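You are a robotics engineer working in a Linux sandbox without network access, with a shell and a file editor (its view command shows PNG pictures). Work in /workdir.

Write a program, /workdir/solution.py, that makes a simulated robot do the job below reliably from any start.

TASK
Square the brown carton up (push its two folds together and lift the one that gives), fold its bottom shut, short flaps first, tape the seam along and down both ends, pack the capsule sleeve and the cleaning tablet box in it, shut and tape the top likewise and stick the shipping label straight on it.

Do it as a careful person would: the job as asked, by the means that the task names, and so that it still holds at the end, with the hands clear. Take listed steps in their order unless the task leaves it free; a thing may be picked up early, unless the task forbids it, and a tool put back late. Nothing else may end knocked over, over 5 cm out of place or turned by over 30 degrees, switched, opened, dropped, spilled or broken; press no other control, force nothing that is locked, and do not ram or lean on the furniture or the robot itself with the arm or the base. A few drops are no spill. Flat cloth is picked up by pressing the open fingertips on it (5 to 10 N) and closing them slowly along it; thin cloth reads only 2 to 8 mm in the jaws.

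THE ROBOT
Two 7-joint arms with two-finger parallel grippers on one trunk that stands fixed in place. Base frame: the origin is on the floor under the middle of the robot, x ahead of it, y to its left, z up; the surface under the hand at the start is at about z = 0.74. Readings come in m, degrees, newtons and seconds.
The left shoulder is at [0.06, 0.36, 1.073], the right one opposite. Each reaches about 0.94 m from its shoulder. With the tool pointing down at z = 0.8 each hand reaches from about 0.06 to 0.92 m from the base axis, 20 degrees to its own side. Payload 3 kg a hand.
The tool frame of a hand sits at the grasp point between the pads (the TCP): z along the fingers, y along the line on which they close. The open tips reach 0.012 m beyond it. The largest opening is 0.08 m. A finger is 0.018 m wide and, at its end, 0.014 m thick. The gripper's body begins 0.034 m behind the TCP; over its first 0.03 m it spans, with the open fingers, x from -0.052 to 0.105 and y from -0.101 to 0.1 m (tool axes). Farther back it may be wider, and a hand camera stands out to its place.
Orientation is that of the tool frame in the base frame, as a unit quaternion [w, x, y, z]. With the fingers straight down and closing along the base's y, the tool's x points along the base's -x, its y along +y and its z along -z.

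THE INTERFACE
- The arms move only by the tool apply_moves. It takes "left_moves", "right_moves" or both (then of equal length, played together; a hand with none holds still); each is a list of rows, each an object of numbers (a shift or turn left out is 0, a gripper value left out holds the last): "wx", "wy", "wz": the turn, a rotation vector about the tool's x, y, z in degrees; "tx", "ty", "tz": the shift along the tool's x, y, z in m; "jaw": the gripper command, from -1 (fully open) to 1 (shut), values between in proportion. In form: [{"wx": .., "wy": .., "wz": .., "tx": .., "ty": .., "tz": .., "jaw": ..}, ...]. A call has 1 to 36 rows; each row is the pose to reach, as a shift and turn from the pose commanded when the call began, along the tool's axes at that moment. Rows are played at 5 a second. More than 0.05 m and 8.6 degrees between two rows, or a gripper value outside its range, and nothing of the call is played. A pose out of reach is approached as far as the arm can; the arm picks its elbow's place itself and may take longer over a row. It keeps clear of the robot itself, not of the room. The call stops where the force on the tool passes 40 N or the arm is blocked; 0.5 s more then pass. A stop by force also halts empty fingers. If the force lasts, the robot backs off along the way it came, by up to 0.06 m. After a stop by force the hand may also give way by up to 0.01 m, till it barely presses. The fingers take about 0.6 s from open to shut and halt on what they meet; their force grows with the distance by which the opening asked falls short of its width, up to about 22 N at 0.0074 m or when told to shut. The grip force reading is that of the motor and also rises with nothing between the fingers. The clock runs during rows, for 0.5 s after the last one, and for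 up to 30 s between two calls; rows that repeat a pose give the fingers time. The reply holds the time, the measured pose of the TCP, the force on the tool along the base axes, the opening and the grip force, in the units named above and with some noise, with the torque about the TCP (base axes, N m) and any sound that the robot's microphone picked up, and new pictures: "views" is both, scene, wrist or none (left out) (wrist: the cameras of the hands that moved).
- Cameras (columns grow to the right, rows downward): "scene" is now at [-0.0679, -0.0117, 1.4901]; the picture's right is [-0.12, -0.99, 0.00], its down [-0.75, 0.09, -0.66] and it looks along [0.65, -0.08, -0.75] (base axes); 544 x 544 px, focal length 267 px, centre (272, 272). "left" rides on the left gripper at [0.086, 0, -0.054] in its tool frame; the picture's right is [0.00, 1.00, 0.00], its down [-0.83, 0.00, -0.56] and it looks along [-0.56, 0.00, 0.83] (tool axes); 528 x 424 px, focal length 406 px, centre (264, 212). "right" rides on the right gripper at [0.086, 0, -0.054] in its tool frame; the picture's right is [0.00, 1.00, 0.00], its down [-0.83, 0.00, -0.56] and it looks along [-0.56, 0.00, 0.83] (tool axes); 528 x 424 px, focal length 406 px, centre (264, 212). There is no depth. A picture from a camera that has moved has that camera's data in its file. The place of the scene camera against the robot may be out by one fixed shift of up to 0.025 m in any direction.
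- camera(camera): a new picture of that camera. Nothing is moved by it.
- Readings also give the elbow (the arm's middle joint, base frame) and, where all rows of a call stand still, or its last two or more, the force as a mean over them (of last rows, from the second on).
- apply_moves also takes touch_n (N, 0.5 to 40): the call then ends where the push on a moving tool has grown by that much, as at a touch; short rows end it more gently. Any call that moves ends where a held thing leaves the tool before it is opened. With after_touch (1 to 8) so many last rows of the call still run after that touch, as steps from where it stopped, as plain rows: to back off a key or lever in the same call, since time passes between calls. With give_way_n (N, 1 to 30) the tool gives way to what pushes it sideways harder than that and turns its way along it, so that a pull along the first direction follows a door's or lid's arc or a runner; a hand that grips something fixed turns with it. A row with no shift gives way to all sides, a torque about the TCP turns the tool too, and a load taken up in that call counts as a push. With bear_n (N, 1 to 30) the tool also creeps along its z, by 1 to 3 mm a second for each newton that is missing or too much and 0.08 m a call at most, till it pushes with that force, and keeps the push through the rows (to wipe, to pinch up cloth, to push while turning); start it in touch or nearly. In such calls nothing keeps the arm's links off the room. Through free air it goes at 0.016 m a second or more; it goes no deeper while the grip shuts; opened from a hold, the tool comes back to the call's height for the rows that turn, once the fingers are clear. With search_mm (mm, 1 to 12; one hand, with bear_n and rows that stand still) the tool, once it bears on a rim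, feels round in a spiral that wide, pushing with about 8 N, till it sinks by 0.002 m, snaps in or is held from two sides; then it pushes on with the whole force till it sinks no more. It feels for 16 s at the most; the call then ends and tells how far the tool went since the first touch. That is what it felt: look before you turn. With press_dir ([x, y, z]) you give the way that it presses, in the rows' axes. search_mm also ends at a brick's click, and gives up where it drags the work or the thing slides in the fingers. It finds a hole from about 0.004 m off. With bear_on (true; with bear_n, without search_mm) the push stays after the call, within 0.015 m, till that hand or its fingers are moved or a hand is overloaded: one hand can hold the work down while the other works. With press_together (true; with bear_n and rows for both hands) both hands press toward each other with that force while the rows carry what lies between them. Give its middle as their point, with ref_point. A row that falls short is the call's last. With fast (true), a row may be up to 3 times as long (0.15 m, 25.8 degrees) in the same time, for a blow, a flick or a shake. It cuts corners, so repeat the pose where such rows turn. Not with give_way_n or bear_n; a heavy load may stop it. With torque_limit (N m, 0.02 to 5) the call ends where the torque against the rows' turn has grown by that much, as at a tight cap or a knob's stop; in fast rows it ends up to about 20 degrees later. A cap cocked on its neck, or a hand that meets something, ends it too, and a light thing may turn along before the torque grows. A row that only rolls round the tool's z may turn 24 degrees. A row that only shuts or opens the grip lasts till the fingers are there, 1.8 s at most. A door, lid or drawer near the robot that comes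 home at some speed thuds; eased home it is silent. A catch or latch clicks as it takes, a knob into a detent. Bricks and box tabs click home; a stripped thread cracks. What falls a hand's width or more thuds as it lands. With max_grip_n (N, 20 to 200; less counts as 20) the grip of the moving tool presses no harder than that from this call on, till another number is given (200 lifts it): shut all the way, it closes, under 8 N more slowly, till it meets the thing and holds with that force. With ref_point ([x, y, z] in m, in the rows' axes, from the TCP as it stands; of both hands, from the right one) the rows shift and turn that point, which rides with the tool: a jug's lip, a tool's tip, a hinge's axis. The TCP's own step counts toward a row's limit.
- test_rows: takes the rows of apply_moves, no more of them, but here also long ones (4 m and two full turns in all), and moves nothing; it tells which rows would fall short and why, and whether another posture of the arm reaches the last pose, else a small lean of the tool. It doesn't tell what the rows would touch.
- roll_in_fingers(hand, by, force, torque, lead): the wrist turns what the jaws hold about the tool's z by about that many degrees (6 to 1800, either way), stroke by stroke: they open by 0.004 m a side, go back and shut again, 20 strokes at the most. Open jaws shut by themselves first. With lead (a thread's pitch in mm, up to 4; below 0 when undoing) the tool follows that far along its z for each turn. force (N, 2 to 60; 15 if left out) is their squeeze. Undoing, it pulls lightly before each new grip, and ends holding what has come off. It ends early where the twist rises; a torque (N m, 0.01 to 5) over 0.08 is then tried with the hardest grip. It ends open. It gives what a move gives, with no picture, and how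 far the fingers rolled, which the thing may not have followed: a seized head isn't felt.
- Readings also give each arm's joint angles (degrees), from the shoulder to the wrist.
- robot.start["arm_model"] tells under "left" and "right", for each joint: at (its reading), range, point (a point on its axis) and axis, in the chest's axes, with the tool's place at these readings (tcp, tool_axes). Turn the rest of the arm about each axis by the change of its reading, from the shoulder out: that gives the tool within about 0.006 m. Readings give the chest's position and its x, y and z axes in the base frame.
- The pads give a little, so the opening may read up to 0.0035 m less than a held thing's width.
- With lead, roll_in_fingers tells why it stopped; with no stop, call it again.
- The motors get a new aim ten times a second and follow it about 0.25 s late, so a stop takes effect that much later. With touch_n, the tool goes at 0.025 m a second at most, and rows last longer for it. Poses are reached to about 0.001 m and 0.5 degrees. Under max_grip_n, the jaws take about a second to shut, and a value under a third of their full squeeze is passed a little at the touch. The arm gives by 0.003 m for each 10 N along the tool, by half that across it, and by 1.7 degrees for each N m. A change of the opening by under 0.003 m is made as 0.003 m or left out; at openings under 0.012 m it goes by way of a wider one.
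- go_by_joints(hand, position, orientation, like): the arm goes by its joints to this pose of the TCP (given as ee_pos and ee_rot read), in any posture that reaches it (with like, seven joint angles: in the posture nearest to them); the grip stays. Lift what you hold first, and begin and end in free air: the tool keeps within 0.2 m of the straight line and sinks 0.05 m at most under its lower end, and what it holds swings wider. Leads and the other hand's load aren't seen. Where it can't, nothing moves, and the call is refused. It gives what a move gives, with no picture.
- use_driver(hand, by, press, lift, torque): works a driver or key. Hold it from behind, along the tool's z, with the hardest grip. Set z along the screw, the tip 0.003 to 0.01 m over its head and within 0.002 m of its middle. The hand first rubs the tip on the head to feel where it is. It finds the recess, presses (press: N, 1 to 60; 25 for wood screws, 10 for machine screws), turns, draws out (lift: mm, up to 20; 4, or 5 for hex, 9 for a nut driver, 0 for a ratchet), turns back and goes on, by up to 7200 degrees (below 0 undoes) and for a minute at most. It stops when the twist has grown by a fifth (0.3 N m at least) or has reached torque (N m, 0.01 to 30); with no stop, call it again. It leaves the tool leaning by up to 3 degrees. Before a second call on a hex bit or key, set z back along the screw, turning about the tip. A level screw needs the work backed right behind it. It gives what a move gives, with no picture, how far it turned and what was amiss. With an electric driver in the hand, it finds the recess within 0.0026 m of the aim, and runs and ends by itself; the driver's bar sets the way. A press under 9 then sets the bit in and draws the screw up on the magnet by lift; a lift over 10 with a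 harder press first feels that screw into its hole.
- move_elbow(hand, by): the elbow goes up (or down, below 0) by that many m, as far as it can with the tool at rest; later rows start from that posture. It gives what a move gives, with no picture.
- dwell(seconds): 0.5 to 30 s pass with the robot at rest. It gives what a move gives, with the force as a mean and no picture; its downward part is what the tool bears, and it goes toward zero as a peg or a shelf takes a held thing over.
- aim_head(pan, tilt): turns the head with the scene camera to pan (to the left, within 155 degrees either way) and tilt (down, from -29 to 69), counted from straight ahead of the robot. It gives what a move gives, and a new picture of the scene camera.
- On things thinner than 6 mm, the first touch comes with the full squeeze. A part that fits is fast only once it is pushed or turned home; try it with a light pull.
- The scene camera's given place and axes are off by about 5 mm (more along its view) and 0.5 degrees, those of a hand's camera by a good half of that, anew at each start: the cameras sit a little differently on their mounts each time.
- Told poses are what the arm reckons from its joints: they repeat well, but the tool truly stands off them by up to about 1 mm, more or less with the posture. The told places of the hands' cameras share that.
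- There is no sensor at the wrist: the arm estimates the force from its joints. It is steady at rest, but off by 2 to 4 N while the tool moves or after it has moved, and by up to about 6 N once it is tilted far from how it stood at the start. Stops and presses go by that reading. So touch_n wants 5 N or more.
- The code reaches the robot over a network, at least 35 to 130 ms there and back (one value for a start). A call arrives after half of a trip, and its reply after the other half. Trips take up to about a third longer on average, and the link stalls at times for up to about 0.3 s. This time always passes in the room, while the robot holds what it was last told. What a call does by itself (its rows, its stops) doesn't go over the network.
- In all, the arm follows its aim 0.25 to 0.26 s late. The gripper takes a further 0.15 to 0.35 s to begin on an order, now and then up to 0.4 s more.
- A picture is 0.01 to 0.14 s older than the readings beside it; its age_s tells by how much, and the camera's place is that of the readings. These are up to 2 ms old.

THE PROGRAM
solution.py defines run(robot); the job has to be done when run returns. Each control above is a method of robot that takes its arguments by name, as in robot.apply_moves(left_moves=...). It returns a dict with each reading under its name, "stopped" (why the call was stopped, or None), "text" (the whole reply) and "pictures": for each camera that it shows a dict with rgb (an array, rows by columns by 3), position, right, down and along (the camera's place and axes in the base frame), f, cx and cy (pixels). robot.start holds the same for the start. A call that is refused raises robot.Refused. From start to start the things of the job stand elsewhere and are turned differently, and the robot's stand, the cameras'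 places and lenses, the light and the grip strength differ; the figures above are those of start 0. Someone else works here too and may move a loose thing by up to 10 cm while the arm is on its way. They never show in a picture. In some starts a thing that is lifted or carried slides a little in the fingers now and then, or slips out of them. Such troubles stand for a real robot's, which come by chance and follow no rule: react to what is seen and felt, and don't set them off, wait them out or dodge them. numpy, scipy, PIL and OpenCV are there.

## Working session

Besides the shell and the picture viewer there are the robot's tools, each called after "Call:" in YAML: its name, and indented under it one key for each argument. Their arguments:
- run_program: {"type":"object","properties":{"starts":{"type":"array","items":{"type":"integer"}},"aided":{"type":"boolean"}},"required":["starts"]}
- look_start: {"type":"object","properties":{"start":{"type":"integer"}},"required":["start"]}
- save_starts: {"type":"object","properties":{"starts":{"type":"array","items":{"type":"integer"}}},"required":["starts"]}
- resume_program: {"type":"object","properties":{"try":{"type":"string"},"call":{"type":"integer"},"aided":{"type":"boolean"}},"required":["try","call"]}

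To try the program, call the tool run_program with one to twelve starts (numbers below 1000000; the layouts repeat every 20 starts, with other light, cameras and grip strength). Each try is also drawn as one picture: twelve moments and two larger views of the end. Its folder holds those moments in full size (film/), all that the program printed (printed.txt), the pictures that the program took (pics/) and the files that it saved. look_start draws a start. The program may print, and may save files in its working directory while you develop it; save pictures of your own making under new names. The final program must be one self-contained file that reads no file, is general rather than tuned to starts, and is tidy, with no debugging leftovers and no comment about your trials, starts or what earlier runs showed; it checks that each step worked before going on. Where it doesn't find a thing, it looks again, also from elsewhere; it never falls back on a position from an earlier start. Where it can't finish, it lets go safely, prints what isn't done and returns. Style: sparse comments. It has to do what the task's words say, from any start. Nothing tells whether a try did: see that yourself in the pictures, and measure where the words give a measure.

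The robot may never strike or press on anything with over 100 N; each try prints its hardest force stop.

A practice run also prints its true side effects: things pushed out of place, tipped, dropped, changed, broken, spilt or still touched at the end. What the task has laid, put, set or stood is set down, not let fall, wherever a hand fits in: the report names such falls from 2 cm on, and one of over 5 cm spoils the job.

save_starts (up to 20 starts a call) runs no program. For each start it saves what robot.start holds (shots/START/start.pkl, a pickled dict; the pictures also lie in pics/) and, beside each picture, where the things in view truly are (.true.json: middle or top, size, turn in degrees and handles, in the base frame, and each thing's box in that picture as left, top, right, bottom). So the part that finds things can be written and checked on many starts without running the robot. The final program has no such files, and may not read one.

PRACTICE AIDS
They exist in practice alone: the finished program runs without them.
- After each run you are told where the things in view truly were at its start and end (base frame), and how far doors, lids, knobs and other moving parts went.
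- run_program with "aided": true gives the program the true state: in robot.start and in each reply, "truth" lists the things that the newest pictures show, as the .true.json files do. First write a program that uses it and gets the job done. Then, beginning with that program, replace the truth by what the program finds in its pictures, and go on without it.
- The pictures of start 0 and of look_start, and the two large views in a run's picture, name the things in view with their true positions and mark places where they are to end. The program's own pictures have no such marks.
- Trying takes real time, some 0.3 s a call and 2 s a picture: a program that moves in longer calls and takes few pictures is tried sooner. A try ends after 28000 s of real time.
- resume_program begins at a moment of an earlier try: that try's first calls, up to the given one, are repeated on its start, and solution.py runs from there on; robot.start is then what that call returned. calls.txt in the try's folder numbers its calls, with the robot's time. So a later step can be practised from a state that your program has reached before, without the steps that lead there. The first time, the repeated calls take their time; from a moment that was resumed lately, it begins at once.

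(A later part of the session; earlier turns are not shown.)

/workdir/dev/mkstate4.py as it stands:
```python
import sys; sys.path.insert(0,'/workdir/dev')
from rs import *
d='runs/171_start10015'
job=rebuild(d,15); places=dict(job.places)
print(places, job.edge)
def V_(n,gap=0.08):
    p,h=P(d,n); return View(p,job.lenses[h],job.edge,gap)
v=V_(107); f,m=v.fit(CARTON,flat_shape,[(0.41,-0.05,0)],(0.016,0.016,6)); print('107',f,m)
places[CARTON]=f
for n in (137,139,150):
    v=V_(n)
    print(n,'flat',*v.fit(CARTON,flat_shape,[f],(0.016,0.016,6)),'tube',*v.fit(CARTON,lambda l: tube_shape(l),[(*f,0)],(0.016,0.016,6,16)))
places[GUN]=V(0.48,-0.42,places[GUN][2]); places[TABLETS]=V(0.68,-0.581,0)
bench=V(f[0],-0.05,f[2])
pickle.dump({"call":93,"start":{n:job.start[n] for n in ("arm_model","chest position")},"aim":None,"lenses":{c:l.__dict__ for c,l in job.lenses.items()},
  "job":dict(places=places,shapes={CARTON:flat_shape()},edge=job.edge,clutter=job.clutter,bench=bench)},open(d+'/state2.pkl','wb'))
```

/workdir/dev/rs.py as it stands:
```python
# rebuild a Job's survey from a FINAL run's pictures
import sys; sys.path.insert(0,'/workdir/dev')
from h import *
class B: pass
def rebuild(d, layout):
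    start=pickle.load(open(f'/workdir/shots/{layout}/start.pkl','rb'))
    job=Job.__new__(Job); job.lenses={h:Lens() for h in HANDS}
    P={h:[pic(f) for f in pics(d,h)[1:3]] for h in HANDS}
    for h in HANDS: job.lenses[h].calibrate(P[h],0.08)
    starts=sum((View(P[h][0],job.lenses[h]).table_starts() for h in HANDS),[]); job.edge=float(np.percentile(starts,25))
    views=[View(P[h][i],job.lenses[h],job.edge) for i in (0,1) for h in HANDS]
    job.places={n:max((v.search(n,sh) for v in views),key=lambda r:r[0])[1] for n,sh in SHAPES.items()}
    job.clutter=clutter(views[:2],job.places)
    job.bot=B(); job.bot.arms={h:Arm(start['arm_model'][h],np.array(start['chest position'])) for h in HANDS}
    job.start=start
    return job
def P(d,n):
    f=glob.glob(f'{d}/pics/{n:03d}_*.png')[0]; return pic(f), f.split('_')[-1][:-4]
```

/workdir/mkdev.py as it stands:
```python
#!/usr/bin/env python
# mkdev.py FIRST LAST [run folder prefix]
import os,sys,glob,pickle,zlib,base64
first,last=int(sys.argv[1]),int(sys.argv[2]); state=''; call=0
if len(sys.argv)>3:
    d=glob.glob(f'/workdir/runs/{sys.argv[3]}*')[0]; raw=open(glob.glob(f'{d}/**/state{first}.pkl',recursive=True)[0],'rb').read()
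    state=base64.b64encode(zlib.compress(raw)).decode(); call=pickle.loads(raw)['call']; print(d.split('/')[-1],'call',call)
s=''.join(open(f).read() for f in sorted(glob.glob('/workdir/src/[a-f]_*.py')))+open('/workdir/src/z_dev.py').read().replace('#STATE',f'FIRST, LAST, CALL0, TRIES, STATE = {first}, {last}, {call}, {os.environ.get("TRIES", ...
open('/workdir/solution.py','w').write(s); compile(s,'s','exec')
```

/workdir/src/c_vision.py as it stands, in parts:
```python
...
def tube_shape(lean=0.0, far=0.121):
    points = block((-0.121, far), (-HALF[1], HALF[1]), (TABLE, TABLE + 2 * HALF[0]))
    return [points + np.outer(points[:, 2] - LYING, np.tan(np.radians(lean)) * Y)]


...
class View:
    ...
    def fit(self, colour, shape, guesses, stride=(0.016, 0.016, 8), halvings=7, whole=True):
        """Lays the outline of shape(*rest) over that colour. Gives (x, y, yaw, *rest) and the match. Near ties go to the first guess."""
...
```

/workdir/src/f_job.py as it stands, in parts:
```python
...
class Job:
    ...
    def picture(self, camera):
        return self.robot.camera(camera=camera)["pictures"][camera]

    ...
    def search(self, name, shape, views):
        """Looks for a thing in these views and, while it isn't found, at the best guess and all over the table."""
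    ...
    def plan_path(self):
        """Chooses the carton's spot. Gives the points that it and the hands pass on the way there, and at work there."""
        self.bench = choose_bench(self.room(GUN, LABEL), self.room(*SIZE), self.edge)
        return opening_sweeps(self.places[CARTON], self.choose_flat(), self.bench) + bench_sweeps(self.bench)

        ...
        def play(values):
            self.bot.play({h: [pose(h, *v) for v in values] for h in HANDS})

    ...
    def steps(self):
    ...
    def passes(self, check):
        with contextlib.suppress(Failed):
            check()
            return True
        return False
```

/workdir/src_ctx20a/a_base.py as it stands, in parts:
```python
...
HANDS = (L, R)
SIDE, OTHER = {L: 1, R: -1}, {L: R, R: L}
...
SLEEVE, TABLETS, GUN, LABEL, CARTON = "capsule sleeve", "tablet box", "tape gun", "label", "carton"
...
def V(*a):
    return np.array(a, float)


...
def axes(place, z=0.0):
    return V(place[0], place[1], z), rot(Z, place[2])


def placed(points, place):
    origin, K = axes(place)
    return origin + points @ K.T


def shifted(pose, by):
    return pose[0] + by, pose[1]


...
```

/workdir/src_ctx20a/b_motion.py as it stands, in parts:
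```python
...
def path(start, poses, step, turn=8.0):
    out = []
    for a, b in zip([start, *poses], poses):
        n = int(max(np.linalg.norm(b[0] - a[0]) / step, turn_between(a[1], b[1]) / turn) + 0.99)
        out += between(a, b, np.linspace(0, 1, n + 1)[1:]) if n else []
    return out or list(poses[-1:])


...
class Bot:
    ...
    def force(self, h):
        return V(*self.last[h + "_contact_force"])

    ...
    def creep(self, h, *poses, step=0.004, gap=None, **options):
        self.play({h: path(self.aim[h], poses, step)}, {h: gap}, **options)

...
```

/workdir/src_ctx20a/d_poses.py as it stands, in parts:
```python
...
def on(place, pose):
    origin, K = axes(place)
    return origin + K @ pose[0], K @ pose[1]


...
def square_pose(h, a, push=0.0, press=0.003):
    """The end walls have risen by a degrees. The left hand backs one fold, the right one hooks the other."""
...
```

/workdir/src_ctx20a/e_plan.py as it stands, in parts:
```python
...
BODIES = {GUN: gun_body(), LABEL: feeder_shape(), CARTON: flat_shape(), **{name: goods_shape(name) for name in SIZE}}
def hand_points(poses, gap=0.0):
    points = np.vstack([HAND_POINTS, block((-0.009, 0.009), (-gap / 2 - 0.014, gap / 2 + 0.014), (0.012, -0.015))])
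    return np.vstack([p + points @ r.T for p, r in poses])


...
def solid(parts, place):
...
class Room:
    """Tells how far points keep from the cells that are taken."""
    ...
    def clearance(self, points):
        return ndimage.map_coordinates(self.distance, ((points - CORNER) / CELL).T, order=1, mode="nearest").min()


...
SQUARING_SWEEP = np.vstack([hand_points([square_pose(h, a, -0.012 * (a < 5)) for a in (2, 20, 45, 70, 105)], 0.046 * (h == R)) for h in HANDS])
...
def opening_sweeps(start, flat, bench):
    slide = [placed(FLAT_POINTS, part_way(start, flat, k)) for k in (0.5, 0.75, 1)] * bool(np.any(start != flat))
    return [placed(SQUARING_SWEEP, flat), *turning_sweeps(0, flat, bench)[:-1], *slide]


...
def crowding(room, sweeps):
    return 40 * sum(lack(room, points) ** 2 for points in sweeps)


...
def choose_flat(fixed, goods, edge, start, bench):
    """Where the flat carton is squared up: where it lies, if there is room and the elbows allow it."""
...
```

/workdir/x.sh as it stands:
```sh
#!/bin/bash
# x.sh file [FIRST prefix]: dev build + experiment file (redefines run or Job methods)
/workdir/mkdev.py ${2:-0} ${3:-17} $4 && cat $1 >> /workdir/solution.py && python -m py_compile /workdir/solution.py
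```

```bash
cd /workdir && cat >> dev/mkstate4.py <<'E'
m,pl=V_(137).search(CARTON,tube_shape); print('search',m,pl)
print(V_(139).fit(CARTON,lambda l: tube_shape(l),[(*pl,0)],(0.016,0.016,6,16)))
E
python dev/mkstate4.py | tail -2
cat > dev/x_sq.py <<'E'


def square(self):
    bot, place = self.bot, self.places[CARTON]
    K = axes(place)[1]
    error = (bot.pose(L)[0][2] - on(place, square_pose(L, 2))[0][2]) * Z
    print("error", error, "L", bot.pose(L)[0], on(place, square_pose(L, 2))[0], bot.force(L), "R", bot.pose(R)[0], bot.force(R))

    def pose(h, a, press=0.003):
        return shifted(square_pose(h, a, push, press), error * (h == L))

    def show(tag):
        T = self.robot.T
        print(tag, "L", bot.pose(L)[0].round(4), bot.force(L).round(), "R", bot.pose(R)[0].round(4), bot.force(R).round(),
              [(n, t.get("now"), V(*t["centre"])) for n, t in T.items() if "wall" in n][:1], bot.last["stopped"])

    push, rest = 0.0, bot.force(R)
    bot.aim[L] = on(place, pose(L, 2))
    for push in steps(-0.003, 0.012, 0.003):
        bot.creep(R, on(place, pose(R, 2)))
        show("push %.3f" % push)
    self.picture(L), self.picture(R)
    for a in steps(2, 70, 8):
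        self.passes(partial(self.both, place, pose, [a - 4 * (a > 2), a], False))
        self.picture(R), self.picture(L)
        show("a %.0f" % a)
    raise SystemExit


Job.square = square
E
TRIES=1 ./x.sh dev/x_sq.py 2 3 171_start10015
```

```text
search 0.7876917428332757 [  0.408  -0.11  -88.25 ]
(array([  0.409,  -0.104, -88.25 ,  -8.   ]), np.float64(0.807518008847647))
171_start10015 call 93
```

Call:
resume_program:
  try: "171_start10015"
  call: 93
  aided: true

```text
start 10015: the program ran to its end; ended at 223 s after 34 calls; force stops 1, the hardest at 50 N; side effects: none; picture: runs/172_start10015/film.png
truly, at the start (base frame, m): brown carton middle [0.395, -0.089, 0.742], turned -100.0 degrees; capsule sleeve middle [0.592, -0.025, 0.76], turned -98.0 degrees; brown carton inside top [0.351, -0.081, 0.813], turned -100.0 degrees; cleaning tablet box middle [0.608, -0.246, 0.757], turned 132.0 degrees; shipping label middle [0.494, 0.165, 0.815], turned -65.0 degrees; label feeder middle [0.518, 0.176, 0.777], turned -65.0 degrees; red tape gun middle [0.436, -0.408, 0.769], turned 2.0 degrees; brown carton left top flap middle [0.481, -0.073, 0.748], turned to 0.0 degrees (shut 90.0, open 0.0); brown carton left wall middle [0.4, -0.059, 0.748], turned to 2.0 degrees (shut 90.0, open 0.0); brown carton back top flap middle [0.456, -0.242, 0.751], turned to 0.0 degrees (shut 90.0, open 0.0); brown carton front top flap middle [0.48, -0.104, 0.742], turned to 0.0 degrees (shut 90.0, open 0.0); brown carton left bottom flap middle [0.318, -0.045, 0.748], turned to 0.0 degrees (shut 90.0, open 0.0); brown carton front bottom flap middle [0.309, -0.074, 0.742], turned to 0.0 degrees (shut 90.0, open 0.0); folded orange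 t-shirt middle [0.472, -0.635, 0.791], turned -90.0 degrees; brown carton back wall middle [0.37, -0.227, 0.751], turned to 178.0 degrees (shut 90.0, open 0.0); leaflet middle [0.79, -0.16, 0.873], turned -87.0 degrees
truly, at the end (base frame, m): brown carton middle [0.424, -0.046, 0.742], turned -89.0 degrees; capsule sleeve middle [0.592, -0.025, 0.76], turned -98.0 degrees; brown carton inside top [0.38, -0.046, 0.813], turned -89.0 degrees; cleaning tablet box middle [0.68, -0.581, 0.757], turned 60.0 degrees; brown carton left wall middle [0.424, -0.016, 0.748], turned to 2.1 degrees (shut 90.0, open 0.0); brown carton left top flap middle [0.507, -0.015, 0.748], turned to -0.3 degrees (shut 90.0, open 0.0); brown carton left bottom flap middle [0.342, -0.017, 0.748], turned to -0.3 degrees (shut 90.0, open 0.0); brown carton front top flap middle [0.511, -0.045, 0.742], turned to 0.6 degrees (shut 90.0, open 0.0); brown carton front bottom flap middle [0.338, -0.047, 0.742], turned to 0.6 degrees (shut 90.0, open 0.0); brown carton back wall middle [0.426, -0.186, 0.751], turned to 177.9 degrees (shut 90.0, open 0.0); brown carton back bottom flap middle [0.339, -0.187, 0.751], turned to -0.1 degrees (shut 90.0, open 0.0); brown carton back top flap middle [0.512, -0.185, 0.751], turned to -0.1 degrees (shut 90.0, open 0.0); label feeder middle [0.518, 0.176, 0.777], turned -65.0 degrees; red tape gun middle [0.573, -0.408, 0.769], turned 1.0 degrees; leaflet middle [0.79, -0.16, 0.873], turned -87.0 degrees; folded orange t-shirt middle [0.472, -0.635, 0.791], turned -90.0 degrees
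truly, parts that move: brown carton left top flap turns from 90 (shut) to 0 (open) degrees: 0 at the start, -0.3 to 0 on the way, -0.3 at the end; brown carton left wall turns from 90 (shut) to 0 (open) degrees: 2 at the start, 2 to 15.8 on the way, 2.1 at the end; brown carton back top flap turns from 90 (shut) to 0 (open) degrees: 0 at the start, -0.1 to 0 on the way, -0.1 at the end; brown carton front top flap turns from 90 (shut) to 0 (open) degrees: 0 at the start, 0 to 0.6 on the way, 0.6 at the end; brown carton left bottom flap turns from 90 (shut) to 0 (open) degrees: 0 at the start, -0.3 to 0 on the way, -0.3 at the end; brown carton front bottom flap turns from 90 (shut) to 0 (open) degrees: 0 at the start, 0 to 0.6 on the way, 0.6 at the end; brown carton back wall turns from 90 (shut) to 0 (open) degrees: 178 at the start, 164.2 to 178 on the way, 177.9 at the end; brown carton back bottom flap turns from 90 (shut) to 0 (open) degrees: 0 at the start, -0.1 to 0 on the way, -0.1 at the end
2 square the carton up t0 c93
error [0.    0.    0.003] L [0.422 0.05  0.757] [0.423 0.049 0.754] [ 0.2  1.4 -1.1] R [ 0.425 -0.293  0.764] [-0.9  0.1  0.8]
push 0.000 L [0.422 0.05  0.757] [ 0.  1. -1.] R [ 0.425 -0.281  0.764] [-2. -2. -0.] [('back wall', 178.0, array([ 0.424, -0.201,  0.751]))] None
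push 0.003 L [0.422 0.051 0.757] [ 0.  4. -0.] R [ 0.425 -0.279  0.764] [-1. -5. -0.] [('back wall', 178.0, array([ 0.423, -0.199,  0.751]))] None
push 0.006 L [0.422 0.052 0.757] [-0.  7. -0.] R [ 0.424 -0.277  0.765] [-1. -8.  0.] [('back wall', 178.0, array([ 0.423, -0.198,  0.751]))] None
push 0.009 L [0.423 0.053 0.757] [-1.  9.  1.] R [ 0.425 -0.276  0.764] [ -0. -12.  -1.] [('back wall', 178.0, array([ 0.423, -0.197,  0.751]))] None
push 0.012 L [0.423 0.054 0.757] [-1. 13.  2.] R [ 0.425 -0.274  0.764] [ -1. -16.  -1.] [('back wall', 178.0, array([ 0.423, -0.195,  0.751]))] None
a 10 L [0.423 0.055 0.757] [-1. 14.  1.] R [ 0.424 -0.273  0.782] [  0. -13.  -2.] [('left wall', 2.0, array([ 0.422, -0.025,  0.752]))] None
a 17 L [0.423 0.055 0.757] [-1. 12. -3.] R [ 0.424 -0.272  0.8  ] [  0. -12.  -2.] [('left wall', 2.0, array([ 0.422, -0.025,  0.755]))] None
a 25 L [0.423 0.055 0.757] [-1. 11. -2.] R [ 0.425 -0.268  0.818] [  0. -14.  -2.] [('left wall', 9.7, array([ 0.422, -0.023,  0.765]))] None
a 32 L [0.423 0.048 0.761] [0. 8. 2.] R [ 0.425 -0.263  0.834] [ 0. -7. -1.] [('right wall', 15.7, array([ 0.423, -0.22 ,  0.79 ]))] None
a 40 L [0.423 0.04  0.763] [ 1. 10.  5.] R [ 0.425 -0.263  0.849] [ 0. -9. -1.] [('right wall', 11.5, array([ 0.424, -0.22 ,  0.805]))] None
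a 47 L [0.424 0.032 0.764] [-1. 13.  6.] R [ 0.425 -0.261  0.863] [ -1. -11.   0.] [('left wall', 2.0, array([ 0.423, -0.024,  0.768]))] None
a 55 L [0.424 0.026 0.765] [-1. 20. 10.] R [ 0.425 -0.258  0.875] [ -0. -17.   2.] [('left wall', 2.0, array([ 0.423, -0.025,  0.77 ]))] None
a 62 L [0.425 0.02  0.768] [-3. 32. 16.] R [ 0.426 -0.255  0.886] [ -0. -26.   6.] [('left wall', 2.1, array([ 0.424, -0.027,  0.773]))] None
  ! 125 stopped in row 2 (left hand): the force on the tool passed its limit at 50 N (the readings are from 
a 70 L [0.426 0.02  0.767] [ 0.  0. -0.] R [ 0.425 -0.253  0.887] [-0. -0. -0.] [('left wall', 2.1, array([ 0.424, -0.016,  0.748]))] stopped in row 2 (left hand): the force on the tool passed its limit at 50 N (the readings are from after the stop); the commanded pose is now the measured one
```

```bash
cd /workdir && grep -h "^  push 0\.\|^  push -0\." runs/*/log.txt | grep -v "L \[" | awk '{print $2}' | sort -n | uniq -c | tr '\n' ';'; echo; for d in runs/171_start100*; do n=$(grep -n dwell $d/calls.txt | head -1 | cut -d: -f1); c=$(head -$n $d/calls.txt | grep camera | tail -1 | cut -d' ' -f1); echo $d $(sed -n "${c},${n}p" $d/calls.txt | awk 'NR>1{printf "%.1f ", $2-p} {p=$2}'); done
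cat > dev/x_sq2.py <<'E'


def square(self):
    bot, place = self.bot, self.places[CARTON]
    K = axes(place)[1]
    outside = {h: shifted(on(place, square_pose(h, 2)), K @ Y * SIDE[h] * 0.012) for h in HANDS}
    print("at", (bot.pose(L)[0] - outside[L][0]).round(4), bot.force(L))
    bot.aim[L] = shifted(outside[L], 0.003 * Z)
    for _ in range(2):
        bot.creep(L, shifted(outside[L], -0.005 * Z), step=0.0005, touch_n=6)
        print("touch", (bot.pose(L)[0] - outside[L][0]).round(4), bot.force(L), bot.last["stopped"])
        self.picture(L)
        bot.creep(L, shifted(outside[L], 0.003 * Z), step=0.002)
    for z in steps(0.003, -0.004, 0.001):
        bot.play({L: [shifted(outside[L], z * Z)] * 3})
        print("%.4f" % z, (bot.pose(L)[0] - outside[L][0]).round(4), bot.force(L))
    print([(n, V(*t["centre"])) for n, t in self.robot.T.items() if "wall" in n or n == "brown carton"])
    raise SystemExit


Job.square = square
E
TRIES=1 ./x.sh dev/x_sq2.py 2 3 171_start10015
```

```text
      1 0.0002;      2 0.0004;      3 0.0005;      6 0.0006;      7 0.0007;     13 0.0008;     11 0.0009;      9 0.0010;     13 0.0011;      2 0.0012;      2 0.0150;      2 0.0180;      1 0.0210;
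runs/171_start10010 1.8 3.2 1.7 1.2 1.2 0.9 0.8 0.9 0.9 0.8 0.9 7.2 25.6
runs/171_start10011 1.6 3.2 1.5 1.2 1.2 0.7 0.8 0.7 1.4 0.8 7.1 25.6
runs/171_start10012 1.7 3.0 1.7 1.2 1.1 0.9 0.8 0.8 0.7 1.3 0.9 7.2 25.6
runs/171_start10013 1.7 2.8 1.6 1.2 1.1 0.8 0.7 0.8 0.8 0.8 0.7 7.2 25.6
runs/171_start10014 1.6 3.1 1.6 1.2 1.2 0.7 0.8 0.8 0.8 1.4 0.8 7.2 25.5
runs/171_start10015 1.6 2.1 1.6 1.1 1.2 0.7 0.8 0.7 0.8 1.2 3.9 4.5 25.6
runs/171_start10016 1.6 3.6 1.5 1.2 1.1 0.7 0.8 0.7 0.8 0.7 1.3 7.1 25.6
runs/171_start10017 1.7 3.0 1.6 1.3 1.2 0.9 0.9 0.8 0.9 0.9 7.2 25.7
runs/171_start10018 1.7 3.2 1.7 1.2 1.3 0.8 0.8 0.9 0.8 0.9 0.8 7.4 25.6
runs/171_start10019 1.7 2.8 1.6 1.2 1.2 1.1 1.0 0.8 0.8 0.8 7.3 25.6
171_start10015 call 93
```

Call:
resume_program:
  try: "171_start10015"
  call: 90
  aided: true

```text
start 10015: the program ran to its end; ended at 219 s after 13 calls; force stops 0; side effects: none; picture: runs/173_start10015/film.png
truly, at the start (base frame, m): brown carton middle [0.395, -0.089, 0.742], turned -100.0 degrees; capsule sleeve middle [0.592, -0.025, 0.76], turned -98.0 degrees; brown carton inside top [0.351, -0.081, 0.813], turned -100.0 degrees; cleaning tablet box middle [0.608, -0.246, 0.757], turned 132.0 degrees; shipping label middle [0.494, 0.165, 0.815], turned -65.0 degrees; label feeder middle [0.518, 0.176, 0.777], turned -65.0 degrees; red tape gun middle [0.436, -0.408, 0.769], turned 2.0 degrees; brown carton left top flap middle [0.481, -0.073, 0.748], turned to 0.0 degrees (shut 90.0, open 0.0); brown carton left wall middle [0.4, -0.059, 0.748], turned to 2.0 degrees (shut 90.0, open 0.0); brown carton back top flap middle [0.456, -0.242, 0.751], turned to 0.0 degrees (shut 90.0, open 0.0); brown carton front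 top flap middle [0.48, -0.104, 0.742], turned to 0.0 degrees (shut 90.0, open 0.0); brown carton left bottom flap middle [0.318, -0.045, 0.748], turned to 0.0 degrees (shut 90.0, open 0.0); brown carton front bottom flap middle [0.309, -0.074, 0.742], turned to 0.0 degrees (shut 90.0, open 0.0); folded orange t-shirt middle [0.472, -0.635, 0.791], turned -90.0 degrees; brown carton back wall middle [0.37, -0.227, 0.751], turned to 178.0 degrees (shut 90.0, open 0.0); leaflet middle [0.79, -0.16, 0.873], turned -87.0 degrees
truly, at the end (base frame, m): brown carton middle [0.423, -0.061, 0.742], turned -90.0 degrees; capsule sleeve middle [0.592, -0.025, 0.76], turned -98.0 degrees; brown carton inside top [0.378, -0.061, 0.813], turned -90.0 degrees; cleaning tablet box middle [0.68, -0.581, 0.757], turned 60.0 degrees; brown carton right wall middle [0.424, -0.231, 0.744], turned to 2.0 degrees (shut 90.0, open 0.0); brown carton left wall middle [0.422, -0.031, 0.748], turned to 2.0 degrees (shut 90.0, open 0.0); brown carton back wall middle [0.424, -0.201, 0.751], turned to 178.0 degrees (shut 90.0, open 0.0); brown carton right bottom flap middle [0.341, -0.232, 0.744], turned to -0.0 degrees (shut 90.0, open 0.0); brown carton left top flap middle [0.505, -0.03, 0.748], turned to 0.0 degrees (shut 90.0, open 0.0); brown carton left bottom flap middle [0.34, -0.031, 0.748], turned to 0.0 degrees (shut 90.0, open 0.0); brown carton back top flap middle [0.51, -0.2, 0.751], turned to 0.0 degrees (shut 90.0, open 0.0); brown carton back bottom flap middle [0.337, -0.201, 0.751], turned to 0.0 degrees (shut 90.0, open 0.0); brown carton front top flap middle [0.509, -0.06, 0.742], turned to 0.0 degrees (shut 90.0, open 0.0); brown carton front bottom flap middle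 [0.336, -0.062, 0.742], turned to 0.0 degrees (shut 90.0, open 0.0); label feeder middle [0.518, 0.176, 0.777], turned -65.0 degrees; red tape gun middle [0.573, -0.408, 0.769], turned 1.0 degrees
truly, parts that move: brown carton left top flap turns from 90 (shut) to 0 (open) degrees: 0 at the start, 0 to 0 on the way, 0 at the end; brown carton left wall turns from 90 (shut) to 0 (open) degrees: 2 at the start, 2 to 2 on the way, 2 at the end; brown carton back top flap turns from 90 (shut) to 0 (open) degrees: 0 at the start, 0 to 0 on the way, 0 at the end; brown carton front top flap turns from 90 (shut) to 0 (open) degrees: 0 at the start, 0 to 0 on the way, 0 at the end; brown carton left bottom flap turns from 90 (shut) to 0 (open) degrees: 0 at the start, 0 to 0 on the way, 0 at the end; brown carton front bottom flap turns from 90 (shut) to 0 (open) degrees: 0 at the start, 0 to 0 on the way, 0 at the end; brown carton back wall turns from 90 (shut) to 0 (open) degrees: 178 at the start, 178 to 178 on the way, 178 at the end; brown carton back bottom flap turns from 90 (shut) to 0 (open) degrees: 0 at the start, 0 to 0 on the way, 0 at the end
2 square the carton up t0 c93
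at [-0.001 -0.002  0.005] [-5.  -0.9  6.9]
  ! 94 stopped in row 8 (left hand): the force on the tool changed by as much as was asked; the commanded p
touch [-0.001 -0.002  0.002] [-1.3 -0.9 -1.2] stopped in row 8 (left hand): the force on the tool changed by as much as was asked; the commanded pose now lies on the row's line, as far along as the tool got
  ! 97 stopped in row 14 (left hand): the force on the tool changed by as much as was asked; the commanded 
touch [ 0.     0.001 -0.001] [ 0.2  0.3 -0.8] stopped in row 14 (left hand): the force on the tool changed by as much as was asked; the commanded pose now lies on the row's line, as far along as the tool got
0.0020 [ 0.    -0.001  0.002] [ 0.6 -0.1 -1.7]
0.0010 [ 0.    -0.     0.001] [ 0.4  0.1 -1.1]
0.0000 [ 0.    -0.001  0.   ] [-0.5  0.3 -0.1]
-0.0010 [ 0.    -0.001 -0.001] [ 1.  -0.5  0.2]
-0.0020 [-0.    -0.001 -0.001] [ 0.4 -0.3  2.5]
-0.0030 [-0.    -0.001 -0.001] [0.  0.3 4.8]
-0.0040 [-0.    -0.001 -0.001] [-1.   0.6  7.5]
[('brown carton', array([ 0.423, -0.061,  0.742])), ('left wall', array([ 0.422, -0.031,  0.748])), ('back wall', array([ 0.424, -0.201,  0.751]))]
```

```bash
cd /workdir && sed -n 1,150p src/e_plan.py
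```

```text
HAND_POINTS = np.vstack([block((-0.022, 0.022), np.linspace(-0.1, 0.1, 7), (-0.036, -0.07, -0.11)),
                         block((0.05, 0.08, 0.108), (-0.013, 0.013), (-0.05, -0.082)),
                         block([-0.052], (-0.016, 0.016), (-0.043, -0.08)), disc(0, 0, 0.05, (-0.15, -0.22))[::3]])
CARRY = 0.12
CORNER, CELL, CELLS = V(0.15, -0.75, TABLE), 0.01, (80, 140, 32)
GRID = CORNER + CELL * np.moveaxis(np.indices(CELLS), 0, -1)
BODIES = {GUN: gun_body(), LABEL: feeder_shape(), CARTON: flat_shape(), **{name: goods_shape(name) for name in SIZE}}


def hand_points(poses, gap=0.0):
    points = np.vstack([HAND_POINTS, block((-0.009, 0.009), (-gap / 2 - 0.014, gap / 2 + 0.014), (0.012, -0.015))])
    return np.vstack([p + points @ r.T for p, r in poses])


def filled(corners, step=0.04):
    low, high = corners.min(0), corners.max(0)
    return block(*(np.linspace(a, b, int((b - a) / step) + 2) for a, b in zip(low, high)))


def solid(parts, place):
    taken = np.zeros(CELLS, bool)
    for part in parts:
        outline, foot = np.int32(16 * (placed(part, place) - CORNER)[:, 1::-1] / CELL), np.zeros(CELLS[:2], np.uint8)
        cv2.fillConvexPoly(foot, cv2.convexHull(outline), 1, shift=4)
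        taken |= (foot[..., None] > 0) & (GRID[..., 2] < part[:, 2].max() + CELL / 2)
    return taken


def traced(points):
    taken, cells = np.zeros(CELLS, bool), np.int32(np.round((points - CORNER) / CELL))
    taken[tuple(cells[np.all((cells >= 0) & (cells < CELLS), axis=1)].T)] = True
    return taken


class Room:
    """Tells how far points keep from the cells that are taken."""

    def __init__(self, *taken):
        taken = np.any(taken, axis=0)
        self.distance = CELL * (ndimage.distance_transform_edt(~taken) - ndimage.distance_transform_edt(taken))

    def clearance(self, points):
        return ndimage.map_coordinates(self.distance, ((points - CORNER) / CELL).T, order=1, mode="nearest").min()


def clutter(views, places):
    """The cells taken by things that are not part of the job. These are taken to rise backward from their foot."""
    ground, bare, covered = GRID[:, :, 0], np.zeros(CELLS[:2], bool), np.zeros(CELLS[:2], bool)
    for view in views:
        known = np.any([view.draw(BODIES[name], place) for name, place in places.items()], axis=0)
        in_sight = (cv2.dilate(np.uint8(known), np.ones((15, 15))) == 0) & view.over_table
        bare |= view.sample(view.table * view.over_table, ground) > 0.5
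        covered |= view.sample(in_sight, ground) > 0.99
    covered = ndimage.binary_closing(ndimage.binary_opening(covered & ~bare, np.ones((2, 2))), np.ones((1, 19))) & ~bare
    height = np.zeros(CELLS[:2])
    for i in range(1, CELLS[0]):
        height[i] = covered[i] * np.clip(height[i - 1] + 1.9 * CELL, 0.025, 0.27)
    return covered[..., None] & (GRID[..., 2] - TABLE <= height[..., None])


def trimmed(cells, point):
    """The clutter, with the thing nearest to the point taken to be no taller than the gun."""
    things, gaps = ndimage.label(cells)[0], np.linalg.norm(GRID - point, axis=-1) + 10 * ~cells
    return cells & ((things != things.flat[gaps.argmin()]) | (GRID[..., 2] < TABLE + 0.065))


def lying_place(bench):
    return V(bench[0] + 0.025, bench[1], 0)


def flip_sweep(flip):
    """The points that the hands and the carton take up in a quarter turn, for several shares of it."""
    before, after = flip[:2]
    body = filled(block((-0.121, 0.121), (-HALF[1], HALF[1]), (-0.07, 0.07)), 0.07)
    if before != LYING:
        body = body[body[:, 0] > -0.07] @ rot(Y, 90).T
    elif after == UPRIGHT:
        body = body[body[:, 0] < 0.07]
    sweep = {}
    for k in (0, 0.3, 0.7, 1):
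        poses = [flip_pose(h, flip, k, 0.01 * (0 < k < 1), out) for h in HANDS for out in ([0] if 0 < k < 1 else (0, 0.022))]
        height = TABLE + (before - TABLE) * np.cos(k * np.pi / 2) + (after - TABLE) * np.sin(k * np.pi / 2)
        sweep[k] = np.vstack([hand_points(poses), body @ rot(Y, 90 * k).T + height * Z])
    return sweep


GUN_POINTS = np.vstack([filled(part, 0.03) for part in BODIES[GUN][::2]] + [BODIES[GUN][1]])
FLAT_POINTS = filled(block((-0.121, 0.121), (-0.17, 0.17), [TABLE + 0.005]))
SQUARING_SWEEP = np.vstack([hand_points([square_pose(h, a, -0.012 * (a < 5)) for a in (2, 20, 45, 70, 105)], 0.046 * (h == R)) for h in HANDS])
FLIP_SWEEPS = [flip_sweep(flip) for flip in FLIPS]
BENCH_SWEEPS = [
    FLIP_SWEEPS[0][1],
    hand_points([short_pose(UPRIGHT, h, a, 0.015 * (a == 0)) for h in HANDS for a in (0, 60, 100, 139)], 0.08),
    hand_points([long_pose(UPRIGHT, h, a) for h in HANDS for a in (-80, -10, 30, 92)], 0.06),
    hand_points([spread_pose(UPRIGHT, h, a) for h in HANDS for a in (60, 115)], 0.06),
    hand_points([hold_pose(UPRIGHT, y, 0) for y in (-0.053, 0.04)] + [gun_pose(UPRIGHT, 0.138, -0.045)]),
    filled(block((-0.03, 0.03), (0.1, 0.18), (UPRIGHT - 0.01, UPRIGHT + 0.05)))]
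OPEN_CARTON = [block((-0.14, 0.14), (-HALF[1], HALF[1]), (TABLE, UPRIGHT + 0.09)),
               block((-HALF[0], HALF[0]), (-0.11, 0.11), (TABLE, UPRIGHT + 0.12))]


def turning_sweeps(number, start, end):
    return [placed(points, part_way(start, end, k)) for k, points in FLIP_SWEEPS[number].items()]


def bench_sweeps(bench):
    lying = lying_place(bench)
    return [*(placed(points, bench) for points in BENCH_SWEEPS), *turning_sweeps(1, bench, lying), *turning_sweeps(2, lying, bench)]


def opening_sweeps(start, flat, bench):
    slide = [placed(FLAT_POINTS, part_way(start, flat, k)) for k in (0.5, 0.75, 1)] * bool(np.any(start != flat))
    return [placed(SQUARING_SWEEP, flat), *turning_sweeps(0, flat, bench)[:-1], *slide]


def lack(room, points, wanted=0.025):
    return max(0.0, wanted - room.clearance(points))


def crowding(room, sweeps):
    return 40 * sum(lack(room, points) ** 2 for points in sweeps)


def stretch(carton):
    """How far the carton stands beyond the line up to which the right arm gets behind its left end with ease."""
    return max(0, carton[0] - 0.43 + 0.7 * (carton[1] + 0.085))


def choose_bench(fixed, goods, edge):
    """Where the carton stands to be shut."""
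    def cost(bench):
        x, y, yaw = bench
        sweeps = bench_sweeps(bench)
        return (crowding(fixed, sweeps) + 0.1 * lack(goods, np.vstack(sweeps)) + 0.6 * stretch(bench) + 0.3 * max(0, 0.43 - x)
                + max(0, edge + 0.095 - x) + 0.0004 * abs(yaw + 2) + 0.02 * abs(y + 0.1))

    benches = block(np.arange(0.42, 0.47, 0.005), np.arange(-0.17, -0.045, 0.01), (-8, -5, -2, 1, 4))
    return min((bench for bench in benches if stretch(bench) < 0.02), key=cost)


def choose_flat(fixed, goods, edge, start, bench):
    """Where the flat carton is squared up: where it lies, if there is room and the elbows allow it."""
    def cost(flat):
        x, y, yaw = flat
        sweeps = opening_sweeps(start, flat, bench)
        folded = max(0, 0.405 + 0.0045 * abs(yaw - 2 + 40 * min(0, y)) - x)
        overhang = max(0, edge + 0.085 + 0.0017 * abs(yaw) - x)
        moved = 0.003 * np.any(flat != start) + 0.02 * np.linalg.norm((flat - start) * (1, 1, 0.002))
        return (crowding(fixed, sweeps) + 0.1 * lack(goods, np.vstack(sweeps), 0.015) + 2 * folded + 2 * overhang
                + 0.3 * max(0, y - 0.04) + 0.01 * max(0, abs(yaw) - 20) + max(0, x - 0.51) + moved)
```

```bash
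cd /workdir && sed -n 150,160p src/e_plan.py; cat dev/h.py | head -30; ls shots | tr '\n' ' '; cat > dev/flat15.py <<'E'
import sys; sys.path.insert(0,'/workdir/dev')
from rs import *
import h as H
for d in sorted(glob.glob('runs/171_start*'))+sorted(glob.glob('runs/169_start*')):
    lay=int(d.split('start')[1])%20
    job=rebuild(d,lay); sweeps=job.plan_path(); g=job.places[GUN]
    if crowding(job.room(GUN,LABEL),sweeps)>0.02 and g[0]<0.43:
        job.places[GUN]=V(0.48,*g[1:]); job.plan_path(); tag='shift'
    else: tag=''
    flat=job.choose_flat()
    room=job.room(GUN,LABEL); feeder=Room(solid(BODIES[LABEL],job.places[LABEL]))
    low=hand_points([square_pose(L,2,-0.012),shifted(square_pose(L,2),0.012*Y)])
    print(lay,tag,'flat',flat.round(3),'bench',job.bench.round(3),'sq %.3f'%room.clearance(placed(SQUARING_SWEEP,flat)),'feeder %.3f low %.3f'%(feeder.clearance(placed(SQUARING_SWEEP,flat)),feeder.clearance(placed(low,flat))),
      'all',[round(room.clearance(s),3) for s in opening_sweeps(job.places[CARTON],flat,job.bench)][1:])
E
python dev/flat15.py
```

```text
                + 0.3 * max(0, y - 0.04) + 0.01 * max(0, abs(yaw) - 20) + max(0, x - 0.51) + moved)

    rough = sorted([start, *block(np.arange(0.4, 0.505, 0.015), np.arange(-0.18, 0.07, 0.015), range(-15, 21, 5))], key=cost)
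    return max((climb(lambda flat: -cost(flat), flat, (0.007, 0.007, 2), 2) for flat in rough[:8]), key=lambda result: result[1])[0]


def grasp_points(name, lean=28, roll=0):
    pose = grasp_pose(name, lean, roll)
    return hand_points([pose, shifted(pose, 0.05 * Z)], SIZE[name][1] + 0.022)


# offline harness: from h import *
import sys,pickle,time,glob,json,os
from PIL import Image
for _f in sorted(glob.glob('/workdir/src/[a-f]_*.py')): exec(open(_f).read())
np.set_printoptions(precision=3, suppress=True, linewidth=200)
def pic(f):
    j=json.load(open(f[:-4]+'.json')); j['rgb']=np.array(Image.open(f).convert('RGB')); return j
def rundir(p): return glob.glob(f'/workdir/runs/{p}*')[0]
def pics(d,h): return sorted(glob.glob(f'{d}/pics/*_{h}.png'))
def state(d,k): return pickle.load(open(f'{d}/state{k}.pkl','rb'))
def lenses(d,k=1):
    out={}
    for h,v in state(d,k)['lenses'].items(): out[h]=Lens(); out[h].__dict__.update(v)
    return out
0 1 10 11 12 13 14 15 16 17 18 19 2 20 21 22 23 24 25 26 27 28 29 3 30 31 32 33 34 35 36 37 38 39 4 5 6 7 8 9 10  flat [ 0.445 -0.114  0.5  ] bench [ 0.42 -0.09 -5.  ] sq 0.023 feeder 0.050 low 0.046 all [np.float64(0.063), np.float64(0.11), np.float64(0.078)]
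11  flat [ 0.447 -0.167  0.5  ] bench [ 0.42 -0.14 -5.  ] sq 0.026 feeder 0.051 low 0.048 all [np.float64(0.061), np.float64(0.108), np.float64(0.078)]
12  flat [ 0.505 -0.053 10.   ] bench [ 0.43 -0.1  -2.  ] sq 0.044 feeder 0.044 low 0.041 all [np.float64(0.101), np.float64(0.128), np.float64(0.102)]
13 shift flat [ 0.408 -0.125  7.   ] bench [ 0.435 -0.15  -2.   ] sq 0.025 feeder 0.025 low 0.019 all [np.float64(0.092), np.float64(0.11), np.float64(0.08), np.float64(0.074), np.float64(0.068), np.float64(0.062)]
14  flat [ 0.447 -0.117  0.   ] bench [ 0.42 -0.08 -2.  ] sq 0.027 feeder 0.051 low 0.048 all [np.float64(0.062), np.float64(0.113), np.float64(0.073)]
15 shift flat [ 0.42 -0.13  4.  ] bench [ 0.42 -0.15 -2.  ] sq 0.014 feeder 0.014 low 0.005 all [np.float64(0.049), np.float64(0.089), np.float64(0.072), np.float64(0.07), np.float64(0.065), np.float64(0.055)]
16  flat [ 0.466 -0.015 -7.   ] bench [ 0.42 -0.05 -8.  ] sq 0.024 feeder 0.025 low 0.020 all [np.float64(0.051), np.float64(0.105), np.float64(0.077), np.float64(0.048), np.float64(0.059), np.float64(0.067)]
17  flat [ 0.423 -0.092  2.   ] bench [ 0.43 -0.11 -2.  ] sq 0.023 feeder 0.155 low 0.155 all [np.float64(0.066), np.float64(0.088), np.float64(0.067), np.float64(0.068), np.float64(0.075), np.float64(0.082)]
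18  flat [ 0.485 -0.187 12.   ] bench [ 0.465 -0.16  -2.   ] sq 0.026 feeder 0.122 low 0.123 all [np.float64(0.051), np.float64(0.103), np.float64(0.087), np.float64(0.069), np.float64(0.075), np.float64(0.082)]
19  flat [ 0.458 -0.045  7.   ] bench [ 0.42 -0.07 -2.  ] sq 0.025 feeder 0.025 low 0.019 all [np.float64(0.062), np.float64(0.087), np.float64(0.068), np.float64(0.034), np.float64(0.047), np.float64(0.062)]
0  flat [ 0.429 -0.172  4.   ] bench [ 0.435 -0.17  -2.   ] sq 0.031 feeder 0.045 low 0.039 all [np.float64(0.072), np.float64(0.108), np.float64(0.079), np.float64(0.08), np.float64(0.081), np.float64(0.081)]
1 shift flat [ 0.412 -0.039  5.   ] bench [ 0.42 -0.07 -2.  ] sq 0.027 feeder 0.027 low 0.019 all [np.float64(0.068), np.float64(0.114), np.float64(0.08), np.float64(0.07), np.float64(0.083), np.float64(0.089)]
2  flat [ 0.464 -0.169 20.   ] bench [ 0.46 -0.17  1.  ] sq 0.023 feeder 0.023 low 0.016 all [np.float64(0.026), np.float64(0.094), np.float64(0.092), np.float64(0.053), np.float64(0.071), np.float64(0.063)]
3  flat [ 0.434  0.023 -4.   ] bench [ 0.42 -0.07 -5.  ] sq 0.033 feeder 0.033 low 0.031 all [np.float64(0.087), np.float64(0.113), np.float64(0.084), np.float64(0.047), np.float64(0.034), np.float64(0.029)]
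4  flat [ 0.438 -0.082 12.   ] bench [ 0.42 -0.11 -8.  ] sq 0.024 feeder 0.041 low 0.041 all [np.float64(0.053), np.float64(0.09), np.float64(0.068), np.float64(0.044), np.float64(0.04), np.float64(0.036)]
5  flat [ 0.427 -0.138  5.   ] bench [ 0.43 -0.1  -2.  ] sq 0.026 feeder 0.129 low 0.128 all [np.float64(0.069), np.float64(0.123), np.float64(0.113), np.float64(0.069), np.float64(0.089), np.float64(0.108)]
6  flat [ 0.422 -0.138  4.   ] bench [ 0.43 -0.12 -2.  ] sq 0.028 feeder 0.029 low 0.021 all [np.float64(0.064), np.float64(0.092), np.float64(0.091), np.float64(0.089), np.float64(0.081), np.float64(0.079)]
7 shift flat [ 0.415 -0.157 10.   ] bench [ 0.435 -0.13  -5.   ] sq 0.016 feeder 0.017 low 0.005 all [np.float64(0.047), np.float64(0.083), np.float64(0.077), np.float64(0.063), np.float64(0.061), np.float64(0.058)]
8  flat [ 0.415 -0.045  6.   ] bench [ 0.42 -0.05 -2.  ] sq 0.028 feeder 0.087 low 0.087 all [np.float64(0.069), np.float64(0.086), np.float64(0.071), np.float64(0.06), np.float64(0.06), np.float64(0.061)]
9  flat [ 0.415 -0.075  7.   ] bench [ 0.44 -0.11  4.  ] sq 0.022 feeder 0.022 low 0.022 all [np.float64(0.06), np.float64(0.107), np.float64(0.07), np.float64(0.071), np.float64(0.056), np.float64(0.042)]
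```

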